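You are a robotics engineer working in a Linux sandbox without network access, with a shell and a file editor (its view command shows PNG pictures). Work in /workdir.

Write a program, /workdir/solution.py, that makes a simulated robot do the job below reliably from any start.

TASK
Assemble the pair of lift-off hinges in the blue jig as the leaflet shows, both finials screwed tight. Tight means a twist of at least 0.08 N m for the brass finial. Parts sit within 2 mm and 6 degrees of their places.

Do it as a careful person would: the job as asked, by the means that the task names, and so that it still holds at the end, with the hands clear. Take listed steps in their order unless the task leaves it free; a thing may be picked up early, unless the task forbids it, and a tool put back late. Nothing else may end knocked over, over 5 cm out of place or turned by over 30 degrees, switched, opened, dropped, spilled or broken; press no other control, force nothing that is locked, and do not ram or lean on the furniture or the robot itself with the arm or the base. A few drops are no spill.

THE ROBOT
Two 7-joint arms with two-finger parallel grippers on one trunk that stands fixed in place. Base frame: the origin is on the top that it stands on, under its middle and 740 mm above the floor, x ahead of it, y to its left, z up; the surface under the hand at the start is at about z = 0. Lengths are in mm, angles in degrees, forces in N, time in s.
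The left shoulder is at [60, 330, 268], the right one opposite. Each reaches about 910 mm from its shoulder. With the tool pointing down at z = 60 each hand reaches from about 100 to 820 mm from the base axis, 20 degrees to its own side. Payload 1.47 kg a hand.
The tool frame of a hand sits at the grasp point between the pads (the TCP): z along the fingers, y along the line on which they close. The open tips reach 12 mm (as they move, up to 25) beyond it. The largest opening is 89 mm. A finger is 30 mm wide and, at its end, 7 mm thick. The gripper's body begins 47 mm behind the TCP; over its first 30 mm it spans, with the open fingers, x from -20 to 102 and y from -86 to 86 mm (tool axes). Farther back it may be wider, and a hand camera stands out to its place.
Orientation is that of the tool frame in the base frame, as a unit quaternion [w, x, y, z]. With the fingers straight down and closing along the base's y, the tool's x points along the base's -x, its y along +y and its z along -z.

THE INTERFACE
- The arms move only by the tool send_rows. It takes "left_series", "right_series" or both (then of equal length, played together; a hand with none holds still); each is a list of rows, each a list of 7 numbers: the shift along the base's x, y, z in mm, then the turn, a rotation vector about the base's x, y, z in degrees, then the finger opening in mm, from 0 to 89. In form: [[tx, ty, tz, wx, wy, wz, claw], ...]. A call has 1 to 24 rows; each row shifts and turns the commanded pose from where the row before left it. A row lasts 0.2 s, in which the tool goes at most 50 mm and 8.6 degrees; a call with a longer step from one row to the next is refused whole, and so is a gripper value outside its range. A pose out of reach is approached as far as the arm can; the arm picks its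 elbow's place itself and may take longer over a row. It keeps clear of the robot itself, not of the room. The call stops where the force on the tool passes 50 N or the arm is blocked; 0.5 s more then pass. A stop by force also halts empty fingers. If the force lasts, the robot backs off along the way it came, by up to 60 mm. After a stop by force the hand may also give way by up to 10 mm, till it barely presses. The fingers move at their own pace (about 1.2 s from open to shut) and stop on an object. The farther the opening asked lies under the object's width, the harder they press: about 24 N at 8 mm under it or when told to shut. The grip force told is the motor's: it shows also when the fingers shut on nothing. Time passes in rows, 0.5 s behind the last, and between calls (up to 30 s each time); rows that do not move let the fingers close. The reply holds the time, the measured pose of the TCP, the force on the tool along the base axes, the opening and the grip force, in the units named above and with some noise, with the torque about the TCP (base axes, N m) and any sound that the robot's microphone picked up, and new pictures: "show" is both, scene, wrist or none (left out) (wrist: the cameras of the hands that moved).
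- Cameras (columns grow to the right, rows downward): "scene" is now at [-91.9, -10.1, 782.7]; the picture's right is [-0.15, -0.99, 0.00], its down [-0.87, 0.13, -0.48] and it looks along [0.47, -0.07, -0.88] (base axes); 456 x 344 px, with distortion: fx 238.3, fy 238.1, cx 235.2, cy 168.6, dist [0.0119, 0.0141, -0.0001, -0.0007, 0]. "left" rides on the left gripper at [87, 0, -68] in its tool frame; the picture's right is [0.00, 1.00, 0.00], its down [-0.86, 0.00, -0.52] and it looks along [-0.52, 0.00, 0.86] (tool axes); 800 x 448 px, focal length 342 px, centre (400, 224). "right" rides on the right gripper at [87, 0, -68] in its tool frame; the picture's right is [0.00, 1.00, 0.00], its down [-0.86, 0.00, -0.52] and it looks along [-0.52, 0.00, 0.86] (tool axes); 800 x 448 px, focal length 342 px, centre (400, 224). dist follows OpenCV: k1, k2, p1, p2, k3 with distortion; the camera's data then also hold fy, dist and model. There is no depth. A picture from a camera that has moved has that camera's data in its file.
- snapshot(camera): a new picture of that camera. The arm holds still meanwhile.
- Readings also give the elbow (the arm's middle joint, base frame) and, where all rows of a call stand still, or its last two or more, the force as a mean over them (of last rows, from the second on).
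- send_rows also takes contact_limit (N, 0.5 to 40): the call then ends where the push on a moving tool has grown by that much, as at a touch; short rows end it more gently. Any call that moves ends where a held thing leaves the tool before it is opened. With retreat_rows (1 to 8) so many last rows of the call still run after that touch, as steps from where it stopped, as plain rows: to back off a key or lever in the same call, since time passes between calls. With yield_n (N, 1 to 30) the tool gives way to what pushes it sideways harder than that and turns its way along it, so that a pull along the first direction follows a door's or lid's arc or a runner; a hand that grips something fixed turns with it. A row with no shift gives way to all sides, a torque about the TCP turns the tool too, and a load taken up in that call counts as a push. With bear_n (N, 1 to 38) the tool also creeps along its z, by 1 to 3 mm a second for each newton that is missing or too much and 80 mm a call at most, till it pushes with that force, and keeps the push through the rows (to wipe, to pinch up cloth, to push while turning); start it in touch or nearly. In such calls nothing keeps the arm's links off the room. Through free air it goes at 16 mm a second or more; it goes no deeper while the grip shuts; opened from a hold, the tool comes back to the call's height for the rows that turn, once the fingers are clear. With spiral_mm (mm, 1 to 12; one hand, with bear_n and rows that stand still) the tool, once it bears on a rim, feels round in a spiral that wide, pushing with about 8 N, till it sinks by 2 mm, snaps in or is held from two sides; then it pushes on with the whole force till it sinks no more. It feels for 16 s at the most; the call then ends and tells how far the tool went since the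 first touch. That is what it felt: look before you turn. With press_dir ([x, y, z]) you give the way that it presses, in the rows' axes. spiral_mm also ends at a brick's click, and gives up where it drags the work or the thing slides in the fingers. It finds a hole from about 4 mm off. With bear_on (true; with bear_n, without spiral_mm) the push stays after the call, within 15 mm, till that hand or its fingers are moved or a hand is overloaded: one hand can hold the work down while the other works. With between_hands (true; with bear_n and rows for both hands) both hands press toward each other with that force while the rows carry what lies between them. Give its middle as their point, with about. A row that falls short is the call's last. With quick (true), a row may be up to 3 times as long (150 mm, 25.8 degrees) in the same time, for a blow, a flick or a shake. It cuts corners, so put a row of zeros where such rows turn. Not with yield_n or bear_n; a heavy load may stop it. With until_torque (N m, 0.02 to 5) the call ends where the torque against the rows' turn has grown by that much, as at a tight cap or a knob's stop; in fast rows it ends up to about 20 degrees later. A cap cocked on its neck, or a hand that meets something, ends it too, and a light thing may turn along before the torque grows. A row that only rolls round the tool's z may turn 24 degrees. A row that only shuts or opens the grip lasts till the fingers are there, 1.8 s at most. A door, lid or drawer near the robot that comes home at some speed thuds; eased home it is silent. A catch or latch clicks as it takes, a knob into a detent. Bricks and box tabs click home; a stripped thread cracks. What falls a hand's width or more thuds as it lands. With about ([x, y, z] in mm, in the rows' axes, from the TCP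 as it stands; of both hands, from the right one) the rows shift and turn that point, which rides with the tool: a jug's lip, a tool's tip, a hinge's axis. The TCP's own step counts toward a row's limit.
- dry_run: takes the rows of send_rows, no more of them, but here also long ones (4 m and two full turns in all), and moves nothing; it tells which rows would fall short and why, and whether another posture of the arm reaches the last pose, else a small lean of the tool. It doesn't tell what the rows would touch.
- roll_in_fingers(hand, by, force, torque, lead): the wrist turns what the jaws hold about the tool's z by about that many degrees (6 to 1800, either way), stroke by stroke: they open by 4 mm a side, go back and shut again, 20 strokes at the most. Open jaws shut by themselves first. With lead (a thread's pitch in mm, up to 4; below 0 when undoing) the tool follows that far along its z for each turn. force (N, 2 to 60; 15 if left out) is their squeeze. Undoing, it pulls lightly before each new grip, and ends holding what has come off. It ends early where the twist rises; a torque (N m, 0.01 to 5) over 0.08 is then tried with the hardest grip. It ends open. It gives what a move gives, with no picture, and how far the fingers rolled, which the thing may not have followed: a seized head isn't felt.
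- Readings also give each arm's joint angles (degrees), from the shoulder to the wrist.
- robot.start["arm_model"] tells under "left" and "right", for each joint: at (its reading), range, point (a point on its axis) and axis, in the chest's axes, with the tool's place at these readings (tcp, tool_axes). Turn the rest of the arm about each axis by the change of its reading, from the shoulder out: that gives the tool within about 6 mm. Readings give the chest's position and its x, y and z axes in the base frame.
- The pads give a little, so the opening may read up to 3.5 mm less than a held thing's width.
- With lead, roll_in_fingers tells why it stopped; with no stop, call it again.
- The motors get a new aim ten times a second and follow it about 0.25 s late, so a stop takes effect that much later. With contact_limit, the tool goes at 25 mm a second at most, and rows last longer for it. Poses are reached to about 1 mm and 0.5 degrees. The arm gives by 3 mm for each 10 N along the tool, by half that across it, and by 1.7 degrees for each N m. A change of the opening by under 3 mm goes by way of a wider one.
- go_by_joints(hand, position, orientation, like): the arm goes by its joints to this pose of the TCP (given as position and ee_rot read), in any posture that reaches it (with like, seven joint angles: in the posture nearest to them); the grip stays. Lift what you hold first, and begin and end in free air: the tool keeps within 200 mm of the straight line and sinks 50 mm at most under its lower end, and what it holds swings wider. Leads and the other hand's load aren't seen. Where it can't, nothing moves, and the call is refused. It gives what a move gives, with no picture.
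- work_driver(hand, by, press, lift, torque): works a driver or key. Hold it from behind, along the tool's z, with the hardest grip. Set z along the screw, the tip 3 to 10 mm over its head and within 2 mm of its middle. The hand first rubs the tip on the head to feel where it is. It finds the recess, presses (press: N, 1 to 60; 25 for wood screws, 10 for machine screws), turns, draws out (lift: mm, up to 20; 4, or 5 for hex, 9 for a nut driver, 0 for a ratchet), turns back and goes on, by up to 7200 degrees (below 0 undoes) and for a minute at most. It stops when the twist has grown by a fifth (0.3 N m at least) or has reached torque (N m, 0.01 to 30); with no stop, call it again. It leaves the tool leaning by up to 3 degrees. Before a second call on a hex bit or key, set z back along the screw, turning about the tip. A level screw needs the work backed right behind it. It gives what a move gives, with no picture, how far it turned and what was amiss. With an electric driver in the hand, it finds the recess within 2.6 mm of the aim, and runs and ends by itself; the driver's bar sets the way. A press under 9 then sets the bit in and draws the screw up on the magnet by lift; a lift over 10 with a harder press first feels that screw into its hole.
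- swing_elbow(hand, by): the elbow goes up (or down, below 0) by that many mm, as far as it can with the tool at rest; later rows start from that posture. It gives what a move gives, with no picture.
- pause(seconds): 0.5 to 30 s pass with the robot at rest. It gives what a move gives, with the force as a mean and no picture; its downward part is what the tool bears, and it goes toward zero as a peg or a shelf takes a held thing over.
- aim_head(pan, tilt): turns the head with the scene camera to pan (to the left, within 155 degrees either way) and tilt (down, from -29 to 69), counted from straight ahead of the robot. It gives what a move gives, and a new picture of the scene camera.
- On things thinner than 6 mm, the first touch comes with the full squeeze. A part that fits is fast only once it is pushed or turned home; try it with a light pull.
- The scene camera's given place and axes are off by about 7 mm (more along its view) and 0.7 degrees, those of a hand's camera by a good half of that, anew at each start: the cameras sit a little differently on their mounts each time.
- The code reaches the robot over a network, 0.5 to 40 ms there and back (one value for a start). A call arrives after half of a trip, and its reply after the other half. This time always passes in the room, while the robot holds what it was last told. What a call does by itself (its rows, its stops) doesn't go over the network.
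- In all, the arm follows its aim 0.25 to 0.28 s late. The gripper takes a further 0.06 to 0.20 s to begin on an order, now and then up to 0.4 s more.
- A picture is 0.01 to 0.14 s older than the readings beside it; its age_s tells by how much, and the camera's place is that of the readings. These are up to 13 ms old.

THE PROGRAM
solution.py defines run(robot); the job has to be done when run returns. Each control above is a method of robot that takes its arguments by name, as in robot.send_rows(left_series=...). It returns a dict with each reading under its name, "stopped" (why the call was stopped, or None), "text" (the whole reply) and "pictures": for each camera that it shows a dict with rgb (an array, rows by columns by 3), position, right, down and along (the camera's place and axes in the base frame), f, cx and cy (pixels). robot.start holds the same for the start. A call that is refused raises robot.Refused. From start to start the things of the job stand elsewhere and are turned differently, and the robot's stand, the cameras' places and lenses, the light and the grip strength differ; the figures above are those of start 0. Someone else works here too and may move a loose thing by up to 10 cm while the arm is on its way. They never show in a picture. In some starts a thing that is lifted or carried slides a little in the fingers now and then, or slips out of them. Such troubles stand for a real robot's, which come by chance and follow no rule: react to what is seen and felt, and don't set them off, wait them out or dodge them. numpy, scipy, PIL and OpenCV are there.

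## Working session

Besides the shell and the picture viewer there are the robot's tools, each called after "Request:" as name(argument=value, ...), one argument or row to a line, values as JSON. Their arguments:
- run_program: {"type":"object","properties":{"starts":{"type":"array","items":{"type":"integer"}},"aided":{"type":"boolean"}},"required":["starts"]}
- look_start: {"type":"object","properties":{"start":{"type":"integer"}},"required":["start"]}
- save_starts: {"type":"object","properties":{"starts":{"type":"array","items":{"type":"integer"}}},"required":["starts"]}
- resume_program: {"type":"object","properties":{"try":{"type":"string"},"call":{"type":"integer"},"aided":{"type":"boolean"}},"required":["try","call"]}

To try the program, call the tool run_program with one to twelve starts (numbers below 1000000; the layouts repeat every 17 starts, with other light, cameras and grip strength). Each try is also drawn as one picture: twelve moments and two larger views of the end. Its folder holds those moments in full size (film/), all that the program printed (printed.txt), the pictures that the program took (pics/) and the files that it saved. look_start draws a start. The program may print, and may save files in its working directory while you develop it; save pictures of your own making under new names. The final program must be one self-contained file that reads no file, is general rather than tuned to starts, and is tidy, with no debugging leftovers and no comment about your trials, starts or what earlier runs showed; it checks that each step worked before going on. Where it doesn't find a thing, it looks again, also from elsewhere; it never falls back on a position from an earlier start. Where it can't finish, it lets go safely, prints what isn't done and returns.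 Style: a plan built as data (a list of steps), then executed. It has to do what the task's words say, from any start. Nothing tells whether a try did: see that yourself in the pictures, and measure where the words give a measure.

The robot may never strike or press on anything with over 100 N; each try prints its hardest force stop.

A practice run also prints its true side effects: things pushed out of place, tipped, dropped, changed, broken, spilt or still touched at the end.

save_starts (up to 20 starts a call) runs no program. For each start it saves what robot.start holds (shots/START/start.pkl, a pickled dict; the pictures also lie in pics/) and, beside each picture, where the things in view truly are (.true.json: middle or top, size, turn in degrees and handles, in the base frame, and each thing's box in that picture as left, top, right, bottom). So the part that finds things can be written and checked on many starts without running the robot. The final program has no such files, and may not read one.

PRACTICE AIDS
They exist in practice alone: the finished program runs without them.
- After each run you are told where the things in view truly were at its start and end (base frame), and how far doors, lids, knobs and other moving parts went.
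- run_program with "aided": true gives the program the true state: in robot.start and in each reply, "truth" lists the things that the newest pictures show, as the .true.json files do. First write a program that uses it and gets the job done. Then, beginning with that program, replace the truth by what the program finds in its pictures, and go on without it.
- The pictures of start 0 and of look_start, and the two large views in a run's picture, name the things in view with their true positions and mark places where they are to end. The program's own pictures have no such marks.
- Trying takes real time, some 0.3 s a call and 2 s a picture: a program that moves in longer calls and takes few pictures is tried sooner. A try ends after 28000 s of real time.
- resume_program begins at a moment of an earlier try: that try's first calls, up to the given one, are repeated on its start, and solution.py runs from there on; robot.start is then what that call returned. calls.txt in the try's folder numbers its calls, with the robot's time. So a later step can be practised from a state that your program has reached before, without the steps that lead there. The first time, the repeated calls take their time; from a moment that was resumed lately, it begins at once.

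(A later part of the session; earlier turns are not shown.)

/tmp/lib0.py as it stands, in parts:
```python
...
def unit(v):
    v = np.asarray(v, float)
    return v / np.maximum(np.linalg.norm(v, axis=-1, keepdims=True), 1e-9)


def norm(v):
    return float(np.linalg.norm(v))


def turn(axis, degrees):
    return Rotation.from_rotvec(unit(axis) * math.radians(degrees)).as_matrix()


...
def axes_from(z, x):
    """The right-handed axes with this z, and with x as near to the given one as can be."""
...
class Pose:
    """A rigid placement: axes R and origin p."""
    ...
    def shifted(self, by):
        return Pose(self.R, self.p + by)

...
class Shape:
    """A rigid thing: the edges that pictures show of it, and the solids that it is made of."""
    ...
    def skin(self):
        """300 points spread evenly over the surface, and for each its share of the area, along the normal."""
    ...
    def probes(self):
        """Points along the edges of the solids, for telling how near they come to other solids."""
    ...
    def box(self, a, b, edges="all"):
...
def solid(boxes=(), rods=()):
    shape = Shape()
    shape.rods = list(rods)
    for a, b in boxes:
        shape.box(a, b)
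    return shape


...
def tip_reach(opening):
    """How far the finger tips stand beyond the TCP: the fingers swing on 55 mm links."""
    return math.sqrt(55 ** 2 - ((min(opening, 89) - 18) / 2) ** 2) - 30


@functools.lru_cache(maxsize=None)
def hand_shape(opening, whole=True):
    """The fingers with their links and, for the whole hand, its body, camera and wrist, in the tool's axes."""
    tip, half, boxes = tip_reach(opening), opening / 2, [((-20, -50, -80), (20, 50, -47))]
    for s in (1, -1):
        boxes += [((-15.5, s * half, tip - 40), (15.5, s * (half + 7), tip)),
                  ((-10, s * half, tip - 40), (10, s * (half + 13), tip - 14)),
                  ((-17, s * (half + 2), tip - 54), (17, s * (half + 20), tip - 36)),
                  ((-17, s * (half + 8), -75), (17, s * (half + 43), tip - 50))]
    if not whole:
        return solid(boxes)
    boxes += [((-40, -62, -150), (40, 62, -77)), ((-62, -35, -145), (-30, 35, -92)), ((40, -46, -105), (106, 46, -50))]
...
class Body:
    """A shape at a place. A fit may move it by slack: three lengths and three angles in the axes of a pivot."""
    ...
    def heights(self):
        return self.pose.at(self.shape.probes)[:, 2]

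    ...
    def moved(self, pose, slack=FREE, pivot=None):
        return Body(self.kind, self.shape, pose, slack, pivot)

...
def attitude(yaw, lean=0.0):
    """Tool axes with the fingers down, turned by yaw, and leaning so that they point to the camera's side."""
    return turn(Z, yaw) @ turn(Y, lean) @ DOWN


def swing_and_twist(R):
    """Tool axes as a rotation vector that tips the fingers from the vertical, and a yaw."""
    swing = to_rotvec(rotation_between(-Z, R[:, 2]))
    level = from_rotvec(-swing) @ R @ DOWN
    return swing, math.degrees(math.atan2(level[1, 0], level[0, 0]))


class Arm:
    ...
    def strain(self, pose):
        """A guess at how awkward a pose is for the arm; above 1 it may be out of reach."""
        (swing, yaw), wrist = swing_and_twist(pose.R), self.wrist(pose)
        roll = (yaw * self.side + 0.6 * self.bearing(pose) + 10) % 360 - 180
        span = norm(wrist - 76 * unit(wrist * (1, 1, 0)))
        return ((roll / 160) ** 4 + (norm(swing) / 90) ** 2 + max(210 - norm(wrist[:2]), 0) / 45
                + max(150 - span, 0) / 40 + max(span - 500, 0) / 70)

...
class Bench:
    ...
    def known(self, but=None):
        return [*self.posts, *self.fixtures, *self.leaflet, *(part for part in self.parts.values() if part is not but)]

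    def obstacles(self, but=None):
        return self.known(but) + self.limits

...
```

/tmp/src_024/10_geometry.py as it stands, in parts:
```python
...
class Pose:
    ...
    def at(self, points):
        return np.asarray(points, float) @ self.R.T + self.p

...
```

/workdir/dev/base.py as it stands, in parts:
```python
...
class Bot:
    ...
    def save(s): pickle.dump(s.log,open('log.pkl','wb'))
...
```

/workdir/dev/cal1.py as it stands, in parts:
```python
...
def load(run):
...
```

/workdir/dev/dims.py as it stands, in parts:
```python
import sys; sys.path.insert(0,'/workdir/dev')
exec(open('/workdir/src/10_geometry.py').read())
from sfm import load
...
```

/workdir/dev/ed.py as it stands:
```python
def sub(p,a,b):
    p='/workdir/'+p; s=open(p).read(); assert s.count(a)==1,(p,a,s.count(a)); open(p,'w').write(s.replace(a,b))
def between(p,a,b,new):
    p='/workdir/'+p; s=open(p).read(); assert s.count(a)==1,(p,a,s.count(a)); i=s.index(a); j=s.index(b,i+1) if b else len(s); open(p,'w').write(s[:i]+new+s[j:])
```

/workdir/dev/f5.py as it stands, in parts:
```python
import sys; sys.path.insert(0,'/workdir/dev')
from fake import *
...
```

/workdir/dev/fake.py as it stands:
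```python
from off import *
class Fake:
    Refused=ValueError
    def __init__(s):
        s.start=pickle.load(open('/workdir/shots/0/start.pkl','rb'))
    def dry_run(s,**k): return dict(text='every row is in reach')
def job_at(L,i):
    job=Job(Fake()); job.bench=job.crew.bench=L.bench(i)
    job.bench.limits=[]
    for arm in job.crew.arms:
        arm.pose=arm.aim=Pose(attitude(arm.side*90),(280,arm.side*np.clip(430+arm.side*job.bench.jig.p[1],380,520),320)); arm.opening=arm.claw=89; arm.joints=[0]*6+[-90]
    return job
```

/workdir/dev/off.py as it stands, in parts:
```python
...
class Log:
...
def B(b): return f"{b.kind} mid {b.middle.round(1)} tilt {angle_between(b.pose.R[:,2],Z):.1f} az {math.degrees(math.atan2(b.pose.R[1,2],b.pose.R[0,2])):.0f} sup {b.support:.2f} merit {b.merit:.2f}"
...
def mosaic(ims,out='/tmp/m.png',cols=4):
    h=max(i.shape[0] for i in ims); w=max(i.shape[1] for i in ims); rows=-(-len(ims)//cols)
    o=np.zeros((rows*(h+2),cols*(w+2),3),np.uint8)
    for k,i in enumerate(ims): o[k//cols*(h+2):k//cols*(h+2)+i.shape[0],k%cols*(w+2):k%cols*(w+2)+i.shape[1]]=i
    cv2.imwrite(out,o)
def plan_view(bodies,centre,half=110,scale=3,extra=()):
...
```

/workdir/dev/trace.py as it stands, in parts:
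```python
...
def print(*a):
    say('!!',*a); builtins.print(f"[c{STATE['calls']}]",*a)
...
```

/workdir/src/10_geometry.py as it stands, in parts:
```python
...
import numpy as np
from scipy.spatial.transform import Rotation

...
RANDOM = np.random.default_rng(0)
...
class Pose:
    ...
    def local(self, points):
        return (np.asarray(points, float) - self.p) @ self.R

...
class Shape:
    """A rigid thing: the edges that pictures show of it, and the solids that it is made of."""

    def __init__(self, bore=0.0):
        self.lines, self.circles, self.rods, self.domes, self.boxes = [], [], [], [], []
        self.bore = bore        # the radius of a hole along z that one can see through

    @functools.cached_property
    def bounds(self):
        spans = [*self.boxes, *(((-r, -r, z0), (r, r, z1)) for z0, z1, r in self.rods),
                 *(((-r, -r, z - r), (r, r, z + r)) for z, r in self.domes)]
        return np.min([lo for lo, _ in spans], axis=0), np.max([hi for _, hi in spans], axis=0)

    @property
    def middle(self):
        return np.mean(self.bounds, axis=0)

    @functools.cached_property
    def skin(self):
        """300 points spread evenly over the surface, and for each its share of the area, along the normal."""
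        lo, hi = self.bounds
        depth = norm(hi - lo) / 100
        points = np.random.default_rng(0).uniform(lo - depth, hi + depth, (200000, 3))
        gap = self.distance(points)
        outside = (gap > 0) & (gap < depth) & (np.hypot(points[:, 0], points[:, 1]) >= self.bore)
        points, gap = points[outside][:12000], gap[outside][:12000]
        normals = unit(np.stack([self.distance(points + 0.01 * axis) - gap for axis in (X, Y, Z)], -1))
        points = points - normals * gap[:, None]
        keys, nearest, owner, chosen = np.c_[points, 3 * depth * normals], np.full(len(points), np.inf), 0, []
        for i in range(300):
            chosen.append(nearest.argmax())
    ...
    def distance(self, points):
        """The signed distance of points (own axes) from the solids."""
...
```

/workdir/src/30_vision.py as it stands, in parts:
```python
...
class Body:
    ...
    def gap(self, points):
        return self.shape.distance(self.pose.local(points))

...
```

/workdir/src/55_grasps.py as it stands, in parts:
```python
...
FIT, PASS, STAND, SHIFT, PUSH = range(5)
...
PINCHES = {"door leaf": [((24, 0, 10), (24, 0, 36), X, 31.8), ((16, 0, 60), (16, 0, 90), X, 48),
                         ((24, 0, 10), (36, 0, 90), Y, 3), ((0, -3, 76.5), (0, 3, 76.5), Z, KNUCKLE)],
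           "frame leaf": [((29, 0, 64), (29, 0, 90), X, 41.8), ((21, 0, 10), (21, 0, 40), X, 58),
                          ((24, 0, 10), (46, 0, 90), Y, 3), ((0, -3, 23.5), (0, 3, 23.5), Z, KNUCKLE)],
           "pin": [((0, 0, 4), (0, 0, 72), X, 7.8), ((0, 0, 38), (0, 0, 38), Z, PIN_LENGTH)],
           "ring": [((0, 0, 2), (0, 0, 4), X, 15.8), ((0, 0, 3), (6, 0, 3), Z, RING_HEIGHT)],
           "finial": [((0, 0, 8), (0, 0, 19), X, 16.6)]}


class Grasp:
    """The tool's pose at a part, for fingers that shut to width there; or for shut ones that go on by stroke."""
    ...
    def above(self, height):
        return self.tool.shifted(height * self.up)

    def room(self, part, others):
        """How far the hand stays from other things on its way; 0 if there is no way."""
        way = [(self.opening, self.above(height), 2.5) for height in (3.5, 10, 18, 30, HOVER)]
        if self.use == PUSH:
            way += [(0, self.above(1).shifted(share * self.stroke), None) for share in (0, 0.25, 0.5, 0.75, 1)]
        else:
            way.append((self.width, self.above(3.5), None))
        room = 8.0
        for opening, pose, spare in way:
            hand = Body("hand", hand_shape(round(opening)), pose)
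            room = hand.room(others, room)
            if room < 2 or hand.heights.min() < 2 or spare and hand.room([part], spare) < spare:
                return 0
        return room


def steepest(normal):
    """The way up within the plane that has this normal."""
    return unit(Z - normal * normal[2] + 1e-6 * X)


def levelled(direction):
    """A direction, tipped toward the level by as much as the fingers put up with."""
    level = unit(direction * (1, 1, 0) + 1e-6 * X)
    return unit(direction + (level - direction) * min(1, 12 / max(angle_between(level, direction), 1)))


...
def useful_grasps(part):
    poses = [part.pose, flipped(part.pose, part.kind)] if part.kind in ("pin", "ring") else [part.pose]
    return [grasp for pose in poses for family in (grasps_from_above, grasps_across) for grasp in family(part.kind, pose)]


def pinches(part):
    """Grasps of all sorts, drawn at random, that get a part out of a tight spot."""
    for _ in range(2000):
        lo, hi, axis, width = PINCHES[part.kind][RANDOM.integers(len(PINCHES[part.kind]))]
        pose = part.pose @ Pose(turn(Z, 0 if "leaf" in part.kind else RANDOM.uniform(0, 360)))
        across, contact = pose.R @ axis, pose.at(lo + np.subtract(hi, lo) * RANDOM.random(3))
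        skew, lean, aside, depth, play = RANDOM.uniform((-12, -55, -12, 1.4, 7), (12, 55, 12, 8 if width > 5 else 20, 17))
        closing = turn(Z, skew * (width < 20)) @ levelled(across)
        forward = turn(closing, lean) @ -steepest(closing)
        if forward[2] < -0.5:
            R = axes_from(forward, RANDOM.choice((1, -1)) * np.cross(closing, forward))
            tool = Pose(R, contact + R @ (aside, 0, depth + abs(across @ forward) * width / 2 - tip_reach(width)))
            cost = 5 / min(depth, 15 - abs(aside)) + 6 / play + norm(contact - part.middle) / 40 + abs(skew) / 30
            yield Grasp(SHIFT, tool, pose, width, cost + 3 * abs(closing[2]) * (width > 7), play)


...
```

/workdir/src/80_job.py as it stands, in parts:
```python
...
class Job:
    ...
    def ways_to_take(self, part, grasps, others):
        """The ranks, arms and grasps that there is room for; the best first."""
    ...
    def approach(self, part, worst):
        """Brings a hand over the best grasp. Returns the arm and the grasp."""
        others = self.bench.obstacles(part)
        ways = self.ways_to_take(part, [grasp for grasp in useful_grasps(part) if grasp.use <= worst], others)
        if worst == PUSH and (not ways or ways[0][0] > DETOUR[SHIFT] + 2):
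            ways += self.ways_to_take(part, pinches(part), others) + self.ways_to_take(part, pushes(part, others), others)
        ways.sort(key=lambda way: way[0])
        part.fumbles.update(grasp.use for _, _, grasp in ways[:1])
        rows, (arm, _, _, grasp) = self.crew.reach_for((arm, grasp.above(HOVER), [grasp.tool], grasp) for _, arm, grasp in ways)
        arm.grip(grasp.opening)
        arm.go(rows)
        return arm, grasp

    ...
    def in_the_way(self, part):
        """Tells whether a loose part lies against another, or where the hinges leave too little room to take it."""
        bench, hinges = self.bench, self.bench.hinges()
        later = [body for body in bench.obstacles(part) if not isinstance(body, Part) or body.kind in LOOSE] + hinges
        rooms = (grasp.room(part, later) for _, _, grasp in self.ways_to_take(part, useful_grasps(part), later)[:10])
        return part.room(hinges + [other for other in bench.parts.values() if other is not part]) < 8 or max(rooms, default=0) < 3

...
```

View /tmp/m.png

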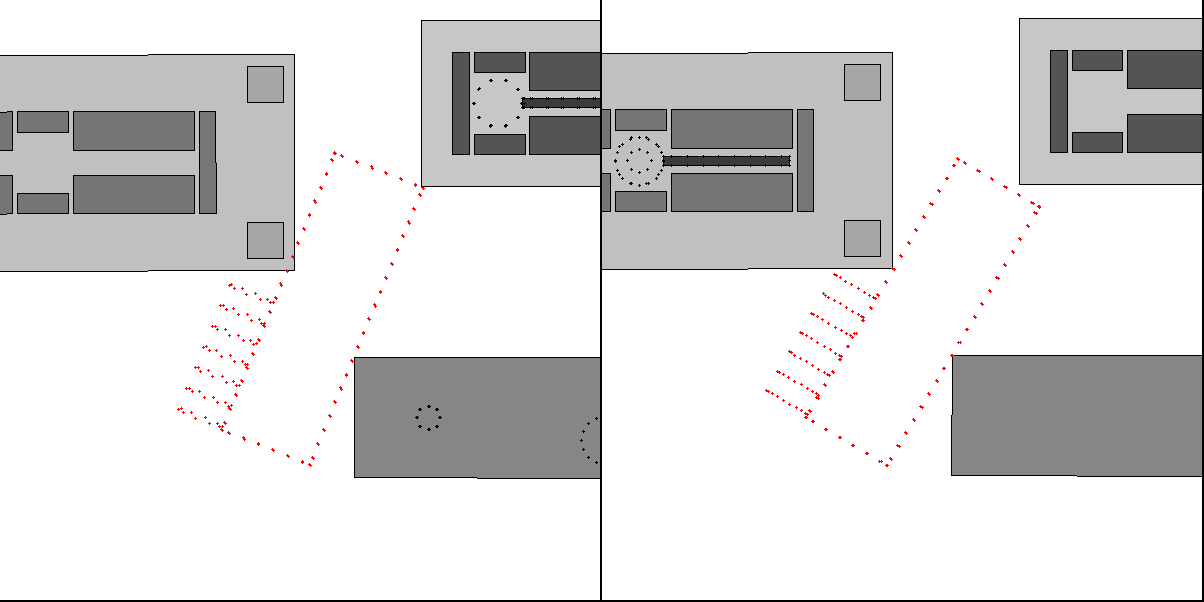

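```bash
cd /workdir && cat > /tmp/e.py <<'E'
import sys; sys.path.insert(0,'/workdir/dev')
from ed import *
between('src/55_grasps.py',"def pinches(part):",None,'''class Relief:
    """The heights of the boxes round a place, mm by mm, for sorting out many poses of the hand quickly."""

    def __init__(self, bodies, centre):
        self.corner, self.heights = centre[:2] - 250, np.zeros((500, 500), np.float32)
        boxes = [body.pose.at(list(itertools.product(*zip(*box)))) for body in bodies for box in body.shape.boxes]
        for corners in sorted(boxes, key=lambda corners: corners[:, 2].max()):
            outline = cv2.convexHull(np.round(corners[:, :2] - self.corner).astype(np.int32))
            cv2.fillConvexPoly(self.heights, outline, float(corners[:, 2].max()))
        self.heights = cv2.dilate(self.heights, np.ones((3, 3), np.uint8))

    def clears(self, tool, opening):
        points = tool.at(hand_shape(round(opening)).probes[::2])
        x, y = np.clip(points[:, :2] - self.corner + 0.5, 0, 499).astype(int).T
        return np.all(points[:, 2] + 1.5 > self.heights[y, x])


def pinches(part, relief):
    """Grasps of all sorts, drawn at random, that get a part out of a tight spot."""
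    lo, hi, axis, width = PINCHES[part.kind][RANDOM.integers(len(PINCHES[part.kind]))]
    pose = part.pose @ Pose(turn(Z, 0 if "leaf" in part.kind else RANDOM.uniform(0, 360)))
    across, contact = pose.R @ axis, pose.at(lo + np.subtract(hi, lo) * RANDOM.random(3))
    skew, lean, aside, depth, play = RANDOM.uniform((-12, -55, -12.5, 1.4, 5.5), (12, 55, 12.5, 7 if width > 5 else 20, 14))
    closing = turn(Z, skew * (width < 20)) @ levelled(across)
    forward = turn(closing, lean) @ -steepest(closing)
    R = axes_from(forward, RANDOM.choice((1, -1)) * np.cross(closing, forward))
    tool = Pose(R, contact + R @ (aside, 0, depth + abs(across @ forward) * width / 2 - tip_reach(width)))
    if forward[2] < -0.5 and relief.clears(tool, width + play):
        cost = 5 / min(depth, 15 - abs(aside)) + 6 / play + norm(contact - part.middle) / 40 + abs(skew) / 30
        yield Grasp(SHIFT, tool, pose, width, cost + 3 * abs(closing[2]) * (width > 7), play)


def slides(part, others):
    """The costs and shifts by which a part can slide to where it has more room; it may rub along things."""
    now = part.room(others)
    for bearing in range(0, 360, 5):
        for length in range(6, 80, 6):
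            shift = turn(Z, bearing) @ X * length
            room = part.moved(part.pose.shifted(shift)).room(others, 20)
            if room < min(now, 0) - 2:
                break
            if room > now + 3:
                yield length / 50 + (20 - room) / 5, shift


def pushes(part, relief, cost, shift):
    """A stroke of the shut fingers, drawn at random, that slides a part by shift."""
    way, point = unit(shift), part.pose.at(RANDOM.choice(part.shape.skin[0]))
    yaw, bearing, behind, lower = RANDOM.uniform((0, -90, 8, 0), (360, 90, 22, 6))
    R = attitude(yaw, RANDOM.choice((0, 0, 20, -20, 45, -45))) @ turn(X, RANDOM.choice((0, 0, 0, 30, -30)))
    rim = FINGER_RIM @ R.T
    tool = Pose(R, point - behind * turn(Z, bearing) @ way)
    tool.p[2] = max(point[2] - lower, 1.3) - rim[:, 2].min()
    rim = rim + tool.p
    if part.gap(rim).min() > 2.5 and all(relief.clears(tool.shifted(share * shift - 2 * Z), 0) for share in (0, 0.5, 1)):
        met = [part.gap(rim + 6 * way + height * Z) < 0 for height in (1, 2.5, 4, 5.5)]
        bite = max((i + 1 for i, points in enumerate(met) if points.any()), default=0)
        if bite:
            lever = np.cross(way, rim[np.any(met, axis=0)].mean(axis=0) - part.middle)[2]
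            yield Grasp(PUSH, tool, part.pose, 0, cost + abs(lever) / 10 + 4 / bite, 0, shift + 4 * way)


def last_resorts(part, others):
    relief, shifts = Relief(others, part.middle), list(slides(part, others))
    return ([grasp for _ in range(20000) for grasp in pinches(part, relief)],
            [push for _ in range(20000 * bool(shifts)) for push in pushes(part, relief, *shifts[RANDOM.integers(len(shifts))])])
''')
sub('src/55_grasps.py','''           "finial": [((0, 0, 8), (0, 0, 19), X, 16.6)]}
''','''           "finial": [((0, 0, 8), (0, 0, 19), X, 16.6)]}
FINGER_RIM = np.array([(x, y, tip_reach(0)) for x in range(-15, 16, 3) for y in (-7, -3.5, 0, 3.5, 7)])
''')
sub('src/55_grasps.py',"self.above(height), 2.5) for height","self.above(height), 2) for height")
sub('src/55_grasps.py',"if room < 2 or hand.heights.min() < 2 or","if room < 1.5 or hand.heights.min() < 2 or")
sub('src/80_job.py',"            ways += self.ways_to_take(part, pinches(part), others) + self.ways_to_take(part, pushes(part, others), others)\n",
"            ways += [way for grasps in last_resorts(part, others) for way in self.ways_to_take(part, grasps, others)]\n")
E
python3 /tmp/e.py; cat > dev/g6.py <<'E'
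from fake import *
C=[('024_start0',34,('ring',1)),('024_start2',100,('finial',-1)),('024_start2',13,('finial',-1)),('024_start13',50,('door leaf',-1)),('024_start13',13,('door leaf',-1)),('024_start13',80,('door leaf',-1)),('024_start10',30,('door leaf',-1)),('024_start10',100,('door leaf',-1))]
for run,i,key in C[int(sys.argv[1])::2]:
    L=Log(run); job=job_at(L,i); b=job.bench; p=b.parts[key]
    if key[0]=='ring': p.pose=Pose(None,(298.4,50,10))
    o=b.obstacles(p); t=time.time(); R=last_resorts(p,o); print('==',run,i,B(p)[:-20],'in way',job.in_the_way(p),f'{time.time()-t:.1f}s')
    for name,G in zip(('useful','pinch','push'),(useful_grasps(p),*R)):
        t1=time.time(); W=job.ways_to_take(p,G,o); print(name,len(G),len(W),f'{time.time()-t1:.1f}s')
        for r,a,g in W[:3:2]: print(f'    {r:.1f} {a.name} use {g.use} w {g.width} open {g.opening:.0f} cost {g.cost:.1f} room {g.room(p,o):.1f} tips {g.tool.at((0,0,25)).round()} lean {norm(swing_and_twist(g.tool.R)[0]):.0f} yaw {swing_and_twist(g.tool.R)[1]:.0f} stroke {g.stroke}')
E
export OMP_NUM_THREADS=1 OPENBLAS_NUM_THREADS=1; python3 dev/g6.py 0 > /tmp/a & python3 dev/g6.py 1 > /tmp/b; wait; cat /tmp/a /tmp/b
```

```text
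== 024_start0 34 ring mid [298.4  50.   13. ] tilt 0.0 az 0 in way True 8.3s
useful 120 0 0.5s
pinch 2 2 0.0s
    17.3 left use 3 w 15.8 open 25 cost 4.4 room 2.6 tips [287.  44.  11.] lean 3 yaw 27 stroke None
push 1 0 0.0s
== 024_start2 13 finial mid [322.4 -77.1  21.7] tilt 47.9 az -109 in way True 9.0s
useful 122 0 0.4s
pinch 367 60 1.5s
    14.6 right use 3 w 16.6 open 28 cost 2.4 room 3.4 tips [322. -66.  24.] lean 25 yaw -93 stroke None
    15.0 right use 3 w 16.6 open 27 cost 2.5 room 2.8 tips [325. -63.  23.] lean 31 yaw -101 stroke None
push 92 60 0.9s
    15.1 right use 4 w 0 open 0 cost 2.7 room 3.0 tips [349. -78.  28.] lean 30 yaw 171 stroke [-65.78  23.94   0.  ]
    15.5 right use 4 w 0 open 0 cost 2.7 room 2.6 tips [302. -94.  29.] lean 20 yaw -93 stroke [77.05 28.05  0.  ]
== 024_start13 13 door leaf mid [ 284.2 -172.1   10.1] tilt 94.7 az 158 in way True 7.3s
useful 20 2 0.1s
    8.7 right use 1 w 31.8 open 44 cost 1.8 room 1.5 tips [ 325. -198.   13.] lean 20 yaw 158 stroke None
pinch 19 6 0.1s
    17.5 right use 3 w 31.8 open 46 cost 3.7 room 1.8 tips [ 320. -195.    8.] lean 1 yaw -22 stroke None
    18.6 left use 3 w 31.8 open 46 cost 3.7 room 1.8 tips [ 320. -195.    8.] lean 1 yaw -22 stroke None
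push 79 8 0.5s
    17.5 right use 4 w 0 open 0 cost 4.7 room 2.5 tips [ 290. -171.   21.] lean 36 yaw -110 stroke [-71.01  41.     0.  ]
    18.7 right use 4 w 0 open 0 cost 4.8 room 1.9 tips [ 342. -210.   20.] lean 36 yaw -32 stroke [-65.82  38.     0.  ]
== 024_start10 30 door leaf mid [215.9  15.    6. ] tilt 90.0 az -100 in way True 7.7s
useful 20 4 0.1s
    7.0 right use 1 w 31.8 open 44 cost 0.3 room 1.7 tips [211.  33.   1.] lean 0 yaw -100 stroke None
    7.8 right use 1 w 31.8 open 44 cost 1.3 room 1.8 tips [213.  48.   5.] lean 15 yaw -100 stroke None
pinch 1899 60 1.6s
    14.0 right use 3 w 47.0 open 58 cost 2.3 room 5.7 tips [216. -12.   5.] lean 16 yaw 170 stroke None
    14.0 right use 3 w 47.0 open 61 cost 2.4 room 6.8 tips [214. -12.   7.] lean 25 yaw 170 stroke None
push 142 36 1.5s
    14.8 left use 4 w 0 open 0 cost 3.4 room 7.5 tips [232. -55.  15.] lean 20 yaw 98 stroke [-13.2   74.85   0.  ]
    15.2 left use 4 w 0 open 0 cost 3.3 room 6.9 tips [235. -49.  12.] lean 20 yaw 6 stroke [-14.24  80.75   0.  ]
== 024_start2 100 finial mid [321.8 -77.   22.4] tilt 48.0 az -108 in way True 9.2s
useful 122 0 0.6s
pinch 19 0 0.1s
push 4 0 0.0s
== 024_start13 50 door leaf mid [ 283.7 -172.2   10.9] tilt 95.2 az 158 in way True 7.8s
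useful 20 0 0.1s
pinch 19 6 0.1s
    16.5 right use 3 w 31.8 open 44 cost 3.5 room 2.4 tips [ 324. -197.   19.] lean 49 yaw 158 stroke None
    18.1 right use 3 w 31.8 open 45 cost 4.7 room 2.6 tips [ 302. -188.   16.] lean 34 yaw -22 stroke None
push 59 12 0.5s
    17.5 right use 4 w 0 open 0 cost 3.7 room 1.8 tips [ 341. -197.   16.] lean 20 yaw 61 stroke [-67.17  47.03   0.  ]
    18.6 right use 4 w 0 open 0 cost 5.1 room 2.7 tips [ 348. -202.   17.] lean 20 yaw 9 stroke [-65.82  38.     0.  ]
== 024_start13 80 door leaf mid [ 283.5 -173.6    6.1] tilt 89.9 az 150 in way True 6.9s
useful 20 0 0.1s
pinch 8 0 0.0s
push 7 4 0.1s
    22.8 left use 4 w 0 open 0 cost 10.2 room 3.5 tips [ 303. -163.   25.] lean 45 yaw 174 stroke [-60.62  35.     0.  ]
    23.8 left use 4 w 0 open 0 cost 9.4 room 2.3 tips [ 299. -176.   16.] lean 30 yaw -78 stroke [-65.82  38.     0.  ]
== 024_start10 100 door leaf mid [221.5  16.5   5.7] tilt 89.9 az -103 in way True 7.4s
useful 20 0 0.1s
pinch 744 60 3.0s
    15.7 right use 3 w 47.0 open 57 cost 3.2 room 3.3 tips [224. -11.   4.] lean 11 yaw -13 stroke None
    15.8 right use 3 w 47.0 open 59 cost 3.9 room 5.5 tips [234. -14.   8.] lean 22 yaw -13 stroke None
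push 33 12 0.5s
    18.2 left use 4 w 0 open 0 cost 5.1 room 2.1 tips [233.  86.   6.] lean 20 yaw 56 stroke [ -5.9  -33.48   0.  ]
    18.7 left use 4 w 0 open 0 cost 6.8 room 7.4 tips [218.  81.   1.] lean 0 yaw -9 stroke [ -5.47 -15.04   0.  ]
```

```bash
cd /workdir && cat > /tmp/e.py <<'E'
import sys; sys.path.insert(0,'/workdir/dev')
from ed import *
between('src/55_grasps.py',"class Relief:",None,'''class TightSpot:
    """Finds pinches and pushes that get a part out from between other things."""

    def __init__(self, part, others):
        self.part, self.slides = part, list(self.ways_out(part, others))
        self.points = part.pose.at(np.vstack([part.shape.probes, part.shape.skin[0]]))
        self.corner, heights = part.middle[:2] - 200, np.zeros((400, 400), np.float32)
        blocks = [body.pose.at(list(itertools.product(*zip(*span)))) for body in others for span in body.shape.spans]
        for corners in sorted(blocks, key=lambda corners: corners[:, 2].max()):
            outline = cv2.convexHull(np.round(corners[:, :2] - self.corner).astype(np.int32))
            cv2.fillConvexPoly(heights, outline, round(corners[:, 2].max()))
        self.tops = np.unique(heights)
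        self.beside = np.dstack([distance_transform_edt(heights < top) - distance_transform_edt(heights >= top)
                                 for top in self.tops])

    @staticmethod
    def ways_out(part, others):
        """The costs and shifts by which a part can slide to where it has more room; it may rub along things."""
        now = part.room(others)
        for bearing in range(0, 360, 5):
            for length in range(6, 80, 6):
                shift = turn(Z, bearing) @ X * length
                room = part.moved(part.pose.shifted(shift)).room(others, 20)
                if room < min(now, 0) - 2:
                    break
                if room > now + 3:
                    yield length / 50 + (20 - room) / 5, shift

    def room(self, points):
        """Roughly how far the points stay from the other things, each taken as an upright prism."""
        x, y = np.clip(points[:, :2] - self.corner + 0.5, 0, 399).astype(int).T
        return np.maximum(self.beside[y, x], 3 * (points[:, 2:] - self.tops) + 3).min()

    def pinch(self, which, spin, first, second, skew, lean, aside, depth, play, sense):
        """A grasp made of these numbers, with its least margin."""
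        part = self.part
        lo, hi, axis, width = PINCHES[part.kind][int(which)]
        pose = part.pose if "leaf" in part.kind else part.pose @ Pose(turn(Z, spin))
        across, contact = pose.R @ axis, pose.at(lo + np.subtract(hi, lo) * (first, first, second))
        closing = turn(Z, skew * (width < 20)) @ levelled(across)
        forward = turn(closing, lean) @ -steepest(closing)
        R = axes_from(forward, math.copysign(1, sense) * np.cross(closing, forward))
        tool = Pose(R, contact + R @ (aside, 0, depth + abs(across @ forward) * width / 2 - tip_reach(width)))
        cost = 4 / depth + 4 / (15 - abs(aside)) + 6 / play + norm(contact - part.middle) / 40 + abs(skew) / 30
        grasp = Grasp(SHIFT, tool, pose, width, cost + 3 * abs(closing[2]) * (width > 7), play)
        hand = tool.at(hand_shape(round(grasp.opening)).probes[::2])
        return grasp, min(self.room(hand), 2 * part.gap(hand).min() - 2.5, 50 * (-0.45 - forward[2]))

    def push(self, which, target, bearing, behind, lower, yaw, lean, roll):
        """A stroke of the shut fingers made of these numbers, with its least margin."""
        (cost, shift), point = self.slides[int(which)], self.points[int(target)]
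        way, R = unit(shift), attitude(yaw, lean) @ turn(X, roll)
        tool = Pose(R, point - behind * turn(Z, bearing) @ way)
        tool.p[2] = point[2] - lower - (FINGERS.probes @ R[2]).min()
        before, after = (FINGERS.distance(tool.local(self.points - ahead * way)) for ahead in (0, 8))
        lever = np.cross(way, self.points[after < after.min() + 1].mean(axis=0) - self.part.middle)[2]
        hand = tool.at(hand_shape(0).probes[::2]) - Z
        rooms = [self.room(hand + share * shift) for share in (0, 0.25, 0.5, 0.75, 1.1)]
        cost += abs(lever) / 10 + 5 / max(-after.min(), 1)
        return Grasp(PUSH, tool, self.part.pose, 0, cost, 0, shift + 4 * way), min(*rooms, 3 * before.min() - 6, -1 - 2 * after.min())

    def breed(self, make, lows, highs, arms):
        """Grasps made of random numbers between lows and highs; the best are varied further, each by itself."""
        def rank(values):
            grasp, margin = make(*values)
            tightness = 6 / min(margin, 6) if margin > 2 else 11 - 4 * margin
            return grasp.cost + tightness + min(arm.strain(grasp.tool) for arm in arms)

        spread, highs = np.subtract(highs, lows), np.subtract(highs, 1e-6)
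        draws = sorted(RANDOM.uniform(lows, highs, (3000, len(lows))), key=rank)[:20]
        for scale in np.geomspace(0.15, 0.02, 16):
            steps = RANDOM.normal(0, scale, (len(draws), 15, len(lows))) * spread
            steps *= RANDOM.random(steps.shape) < 0.4
            draws = [min([draw, *np.clip(draw + tries, lows, highs)], key=rank) for draw, tries in zip(draws, steps)]
        return [grasp for grasp, margin in itertools.starmap(make, draws) if margin > 1]

    def grasps(self, arms):
        found = self.breed(self.pinch, (0, 0, 0, 0, -12, -60, -12.5, 1.4, 5.5, -1),
                           (len(PINCHES[self.part.kind]), 360, 1, 1, 12, 60, 12.5, 15, 17, 1), arms)
        if self.slides:
            found += self.breed(self.push, (0, 0, -90, 8, 0, -180, -45, -35),
                                (len(self.slides), len(self.points), 90, 25, 8, 180, 45, 35), arms)
        return found
''')
sub('src/55_grasps.py',"FINGER_RIM = np.array([(x, y, tip_reach(0)) for x in range(-15, 16, 3) for y in (-7, -3.5, 0, 3.5, 7)])\n","FINGERS = solid([((-15, -7, -15), (15, 7, tip_reach(0)))])       # the shut fingers' ends\n")
sub('src/80_job.py',"            ways += [way for grasps in last_resorts(part, others) for way in self.ways_to_take(part, grasps, others)]\n",
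"            ways += self.ways_to_take(part, TightSpot(part, others).grasps(self.crew.arms), others)\n")
sub('src/10_geometry.py',"from scipy.spatial","from scipy.ndimage import distance_transform_edt\nfrom scipy.spatial")
sub('src/10_geometry.py','''    @functools.cached_property
    def bounds(self):
        spans = [*self.boxes, *(((-r, -r, z0), (r, r, z1)) for z0, z1, r in self.rods),
                 *(((-r, -r, z - r), (r, r, z + r)) for z, r in self.domes)]
        return np.min([lo for lo, _ in spans], axis=0), np.max([hi for _, hi in spans], axis=0)
''','''    @property
    def spans(self):
        """The corners of a box round each solid."""
        return [*self.boxes, *(((-r, -r, z0), (r, r, z1)) for z0, z1, r in self.rods),
                *(((-r, -r, z - r), (r, r, z + r)) for z, r in self.domes)]

    @functools.cached_property
    def bounds(self):
        return np.min([lo for lo, _ in self.spans], axis=0), np.max([hi for _, hi in self.spans], axis=0)
''')
E
python3 /tmp/e.py; cat > dev/g6.py <<'E'
from fake import *
C=[('024_start0',34,('ring',1)),('024_start2',100,('finial',-1)),('024_start2',13,('finial',-1)),('024_start13',50,('door leaf',-1)),('024_start13',13,('door leaf',-1)),('024_start13',80,('door leaf',-1)),('024_start10',30,('door leaf',-1)),('024_start10',100,('door leaf',-1))]
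ims=[]
for run,i,key in C[int(sys.argv[1])::2]:
    L=Log(run); job=job_at(L,i); b=job.bench; p=b.parts[key]
    if key[0]=='ring': p.pose=Pose(None,(298.4,50,10))
    o=b.obstacles(p); t=time.time(); R=TightSpot(p,o).grasps(job.crew.arms); print('==',run,i,B(p)[:-20],f'{time.time()-t:.1f}s')
    for name,G in zip(('pinch','push'),([g for g in R if g.use==u] for u in (SHIFT,PUSH))):
        W=job.ways_to_take(p,G,o); print(name,len(G),len(W)//2,end='')
        for r,a,g in W[:1]: print(f'    {r:.1f} {a.name} w {g.width} open {g.opening:.0f} cost {g.cost:.1f} room {g.room(p,o):.1f} tips {g.tool.at((0,0,25)).round()} lean {norm(swing_and_twist(g.tool.R)[0]):.0f} yaw {swing_and_twist(g.tool.R)[1]:.0f} stroke {g.stroke}',end='')
        print()
        ims.append(plan_view(b.known(p)[3:],p.middle,75,2,[(p,(0,0,255))]+[(Body('hand',hand_shape(round(g.opening)),g.tool.shifted(s)),c) for r,a,g in W[:1] for s,c in [(0*Z,(0,150,0))]+([(g.stroke,(255,100,0))] if g.use==PUSH else [])]))
np.save(f'/tmp/ims{sys.argv[1]}.npy',ims)
E
cat > dev/g6.sh <<'E'
export OMP_NUM_THREADS=1 OPENBLAS_NUM_THREADS=1; python3 dev/g6.py 0 > /tmp/a & python3 dev/g6.py 1 > /tmp/b; wait; cat /tmp/a /tmp/b
cd dev; python3 -c "
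from off import *
mosaic([*np.load('/tmp/ims0.npy'),*np.load('/tmp/ims1.npy')],cols=4)"
E
sh dev/g6.sh
```

```text
== 024_start0 34 ring mid [298.4  50.   13. ] tilt 0.0 az 0 13.9s
pinch 2 0
push 6 0
== 024_start2 13 finial mid [322.4 -77.1  21.7] tilt 47.9 az -109 14.0s
pinch 20 6    14.5 right w 16.6 open 33 cost 1.6 room 2.3 tips [324. -70.  10.] lean 4 yaw -91 stroke None
push 20 16    14.6 right w 0 open 0 cost 2.7 room 4.7 tips [351. -77.  19.] lean 15 yaw 179 stroke [-70.   0.   0.]
== 024_start13 13 door leaf mid [ 284.2 -172.1   10.1] tilt 94.7 az 158 14.4s
pinch 9 2    17.0 right w 31.8 open 49 cost 3.6 room 2.1 tips [ 319. -195.    7.] lean 1 yaw -22 stroke None
push 18 10    17.0 right w 0 open 0 cost 5.6 room 7.2 tips [ 347. -205.   17.] lean 27 yaw 164 stroke [-74.32  34.65   0.  ]
== 024_start10 30 door leaf mid [215.9  15.    6. ] tilt 90.0 az -100 15.2s
pinch 20 19    14.3 right w 47.0 open 63 cost 2.3 room 5.2 tips [215. -12.   9.] lean 35 yaw 170 stroke None
push 19 19    14.8 left w 0 open 0 cost 3.5 room 8.0 tips [228. -60.  15.] lean 37 yaw 100 stroke [-14.24  80.75   0.  ]
== 024_start2 100 finial mid [321.8 -77.   22.4] tilt 48.0 az -108 14.7s
pinch 12 0
push 4 0
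== 024_start13 50 door leaf mid [ 283.7 -172.2   10.9] tilt 95.2 az 158 15.0s
pinch 10 3    16.7 right w 31.8 open 49 cost 4.4 room 3.6 tips [ 328. -199.   21.] lean 57 yaw 158 stroke None
push 14 4    16.7 right w 0 open 0 cost 4.9 room 3.8 tips [ 298. -171.   19.] lean 15 yaw -82 stroke [-67.17  47.03   0.  ]
== 024_start13 80 door leaf mid [ 283.5 -173.6    6.1] tilt 89.9 az 150 14.1s
pinch 10 1    19.7 right w 31.8 open 43 cost 4.9 room 1.5 tips [ 302. -193.   10.] lean 41 yaw -31 stroke None
push 8 1    20.4 right w 0 open 0 cost 6.6 room 1.8 tips [ 345. -208.   12.] lean 32 yaw -23 stroke [-65.82  38.     0.  ]
== 024_start10 100 door leaf mid [221.5  16.5   5.7] tilt 89.9 az -103 14.5s
pinch 10 2    16.8 right w 47.0 open 59 cost 3.3 room 2.0 tips [228. -12.   7.] lean 3 yaw -13 stroke None
push 14 6    16.0 right w 0 open 0 cost 4.7 room 8.0 tips [231. -56.  14.] lean 20 yaw -73 stroke [-14.24  80.75   0.  ]
```

View /tmp/m.png

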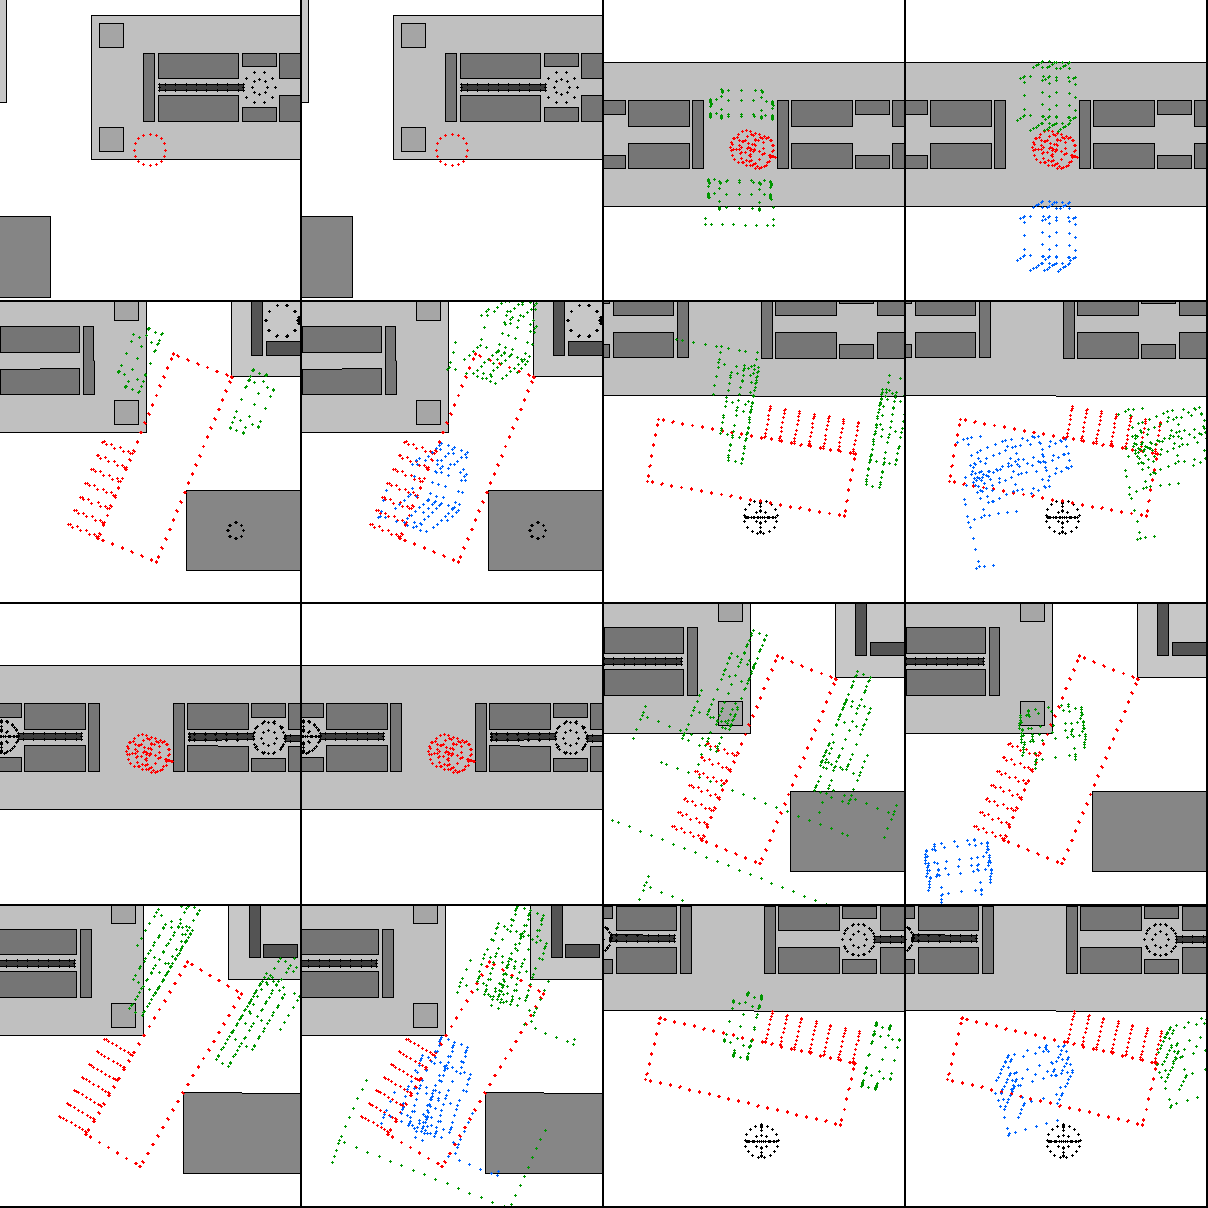

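```bash
cd /workdir && cat > /tmp/e.py <<'E'
import sys; sys.path.insert(0,'/workdir/dev')
from ed import *
sub('src/55_grasps.py',"hand = tool.at(hand_shape(round(grasp.opening)).probes[::2])","hand = tool.at(hand_points(round(grasp.opening)))")
sub('src/55_grasps.py',"hand = tool.at(hand_shape(0).probes[::2]) - Z","hand = tool.at(hand_points(0)) - Z")
sub('src/55_grasps.py',"class TightSpot:",'''@functools.lru_cache(maxsize=None)
def hand_points(opening):
    """Points on the edges of the hand's front, closest on the fingers."""
    fingers, rest = Shape(), hand_shape(opening).probes
    for lo, hi in hand_shape(opening).boxes:
        if hi[2] > 0:
            fingers.box(lo, hi)
    return np.vstack([fingers.outline(X, 3)[0], rest[rest[:, 2] > -110]])


class TightSpot:''')
E
python3 /tmp/e.py; sh dev/g6.sh; cd dev; python3 -c "
from off import *
print(len(hand_points(20)),len(hand_shape(20).probes))"
```

```text
== 024_start0 34 ring mid [298.4  50.   13. ] tilt 0.0 az 0 20.2s
pinch 2 0
push 7 3    19.0 left w 0 open 0 cost 6.0 room 2.2 tips [301.  24.  20.] lean 31 yaw 110 stroke [-32.77  22.94   0.  ]
== 024_start2 13 finial mid [322.4 -77.1  21.7] tilt 47.9 az -109 21.5s
pinch 20 7    14.8 right w 16.6 open 29 cost 1.8 room 2.2 tips [323. -70.  12.] lean 0 yaw -92 stroke None
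push 20 19    14.2 right w 0 open 0 cost 2.9 room 7.4 tips [348. -74.  33.] lean 32 yaw -177 stroke [-64.   0.   0.]
== 024_start13 13 door leaf mid [ 284.2 -172.1   10.1] tilt 94.7 az 158 26.1s
pinch 0 0
push 17 10    17.3 right w 0 open 0 cost 5.3 room 4.0 tips [ 346. -203.   19.] lean 35 yaw 150 stroke [-74.32  34.65   0.  ]
== 024_start10 30 door leaf mid [215.9  15.    6. ] tilt 90.0 az -100 20.6s
pinch 20 17    14.4 right w 47.0 open 64 cost 2.6 room 5.6 tips [215. -12.   9.] lean 26 yaw 170 stroke None
push 20 13    14.8 right w 0 open 0 cost 3.1 room 6.3 tips [231. -57.  13.] lean 21 yaw -70 stroke [-21.22  79.21   0.  ]
== 024_start2 100 finial mid [321.8 -77.   22.4] tilt 48.0 az -108 22.3s
pinch 1 0
push 4 0
== 024_start13 50 door leaf mid [ 283.7 -172.2   10.9] tilt 95.2 az 158 23.9s
pinch 15 13    16.9 right w 31.8 open 49 cost 4.7 room 3.7 tips [ 328. -199.   21.] lean 54 yaw 158 stroke None
push 17 12    16.6 right w 0 open 0 cost 4.2 room 3.8 tips [ 348. -201.   18.] lean 24 yaw -11 stroke [-71.01  41.     0.  ]
== 024_start13 80 door leaf mid [ 283.5 -173.6    6.1] tilt 89.9 az 150 23.8s
pinch 3 1    18.8 right w 31.8 open 38 cost 5.5 room 2.9 tips [ 304. -195.    9.] lean 38 yaw -31 stroke None
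push 3 1    22.2 right w 0 open 0 cost 9.1 room 2.0 tips [ 295. -179.   18.] lean 29 yaw -61 stroke [-60.62  35.     0.  ]
== 024_start10 100 door leaf mid [221.5  16.5   5.7] tilt 89.9 az -103 22.2s
pinch 18 1    16.6 right w 47.0 open 64 cost 3.0 room 2.0 tips [234. -14.   6.] lean 2 yaw -13 stroke None
push 15 9    16.3 right w 0 open 0 cost 4.6 room 4.7 tips [237. -56.  11.] lean 16 yaw -56 stroke [-13.2   74.85   0.  ]
1446 1549
```

```bash
cd /workdir && cat > dev/g8.py <<'E'
from fake import *
C=[('024_start10',100,('door leaf',-1)),('024_start2',100,('finial',-1)),('024_start0',34,('ring',1)),('024_start2',13,('finial',-1))]
for run,i,key in C[int(sys.argv[1])::2]:
    L=Log(run); job=job_at(L,i); b=job.bench; p=b.parts[key]
    if key[0]=='ring': p.pose=Pose(None,(298.4,50,10))
    o=b.obstacles(p); T=TightSpot(p,o); R=T.grasps(job.crew.arms); print('==',run,i)
    for g in [g for g in R if not g.room(p,o)][:7]:
        h=Body('hand',hand_shape(round(g.opening)),g.above(3.5)); h2=Body('hand',hand_shape(round(g.width)),g.above(3.5))
        print(g.use,g.width,round(g.opening),'others',round(h.room(o),1),'shut',round(h2.room(o),1),'part',[round(Body('hand',h.shape,g.above(z)).room([p]),1) for z in (0,3.5,10,18)],'low',h.heights.min().round(1),'soft',T.room(g.tool.at(hand_points(round(g.opening)))).round(1),g.tool.at((0,0,25)).round(),round(norm(swing_and_twist(g.tool.R)[0])))
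E
export OMP_NUM_THREADS=1 OPENBLAS_NUM_THREADS=1; python3 dev/g8.py 0 > /tmp/a & python3 dev/g8.py 1 > /tmp/b; wait; cat /tmp/a /tmp/b | sed 's/np.float64//g'
```

```text
== 024_start10 100
3 47.0 60 others 3.5 shut 1.3 part [(3.1), (6.5), (8.8), (14.5)] low 12.8 soft 4.0 [231. -13.   7.] 5
3 47.0 62 others -33.2 shut -33.2 part [(3.5), (5.8), (8.6), (12.0)] low 10.1 soft 4.0 [243. -16.  13.] 40
3 47.0 61 others 2.1 shut 1.1 part [(2.4), (3.9), (8.1), (11.2)] low 9.0 soft 2.0 [242. -15.   8.] 26
3 47.0 63 others 4.1 shut 1.3 part [(3.7), (7.1), (10.3), 15.0] low 13.4 soft 5.8 [226. -12.   7.] 6
3 47.0 62 others -40.6 shut -40.6 part [(2.4), (4.5), (8.5), (10.8)] low 8.1 soft 2.8 [243. -16.  10.] 37
3 47.0 64 others -24.3 shut -24.3 part [(2.9), (4.8), (9.4), (13.1)] low 10.2 soft 3.6 [243. -16.  11.] 32
3 47.0 63 others -39.5 shut -39.5 part [(3.4), (5.5), (9.3), (13.3)] low 11.2 soft 4.1 [242. -16.  13.] 36
== 024_start0 34
3 15.8 31 others 2.0 shut 1.1 part [(7.6), (7.6), (8.9), (14.7)] low 11.6 soft 2.0 [288.  46.   9.] 5
== 024_start2 100
3 16.6 34 others -23.4 shut -23.4 part [(7.5), (7.5), (8.4), (9.8)] low 15.8 soft 2.0 [323. -68.  14.] 5
4 0 0 others 5.5 shut 5.5 part [(2.8), (5.2), (9.5), 15.0] low 10.3 soft 5.0 [346. -79.  38.] 46
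4 0 0 others 3.7 shut 3.7 part [(2.7), (5.2), (9.8), 15.0] low 28.1 soft 4.0 [347. -77.  36.] 46
4 0 0 others -4.5 shut -4.5 part [(2.6), (5.1), (9.7), 15.0] low 27.3 soft 7.1 [344. -69.  37.] 55
4 0 0 others 3.8 shut 3.8 part [(2.6), (4.5), (8.1), (14.0)] low 28.2 soft 3.6 [345. -65.  31.] 36
== 024_start2 13
3 16.6 28 others 2.4 shut 0.8 part [(4.8), (4.8), (5.1), (5.9)] low 12.8 soft 2.2 [324. -69.  11.] 4
3 16.6 33 others 4.4 shut -0.9 part [(6.2), (6.3), (7.5), (9.3)] low 13.7 soft 6.0 [324. -87.  25.] 51
3 16.6 33 others 2.1 shut -1.6 part [(7.3), (7.3), (7.7), (8.4)] low 14.0 soft 3.0 [324. -68.  10.] 0
3 16.6 33 others 4.4 shut -0.1 part [(6.9), (7.3), (7.9), (10.2)] low 13.8 soft 6.0 [322. -89.  26.] 51
3 16.6 27 others 2.2 shut 0.9 part [(3.7), (3.7), (4.6), (6.7)] low 12.5 soft 3.0 [323. -72.  13.] 11
3 16.6 29 others 4.7 shut 0.6 part [(5.2), (5.8), (6.3), (8.8)] low 14.0 soft 5.0 [321. -68.  21.] 24
3 16.6 34 others 4.1 shut 1.0 part [(7.4), (8.0), (8.7), (10.8)] low 13.4 soft 5.8 [321. -67.  21.] 25
```

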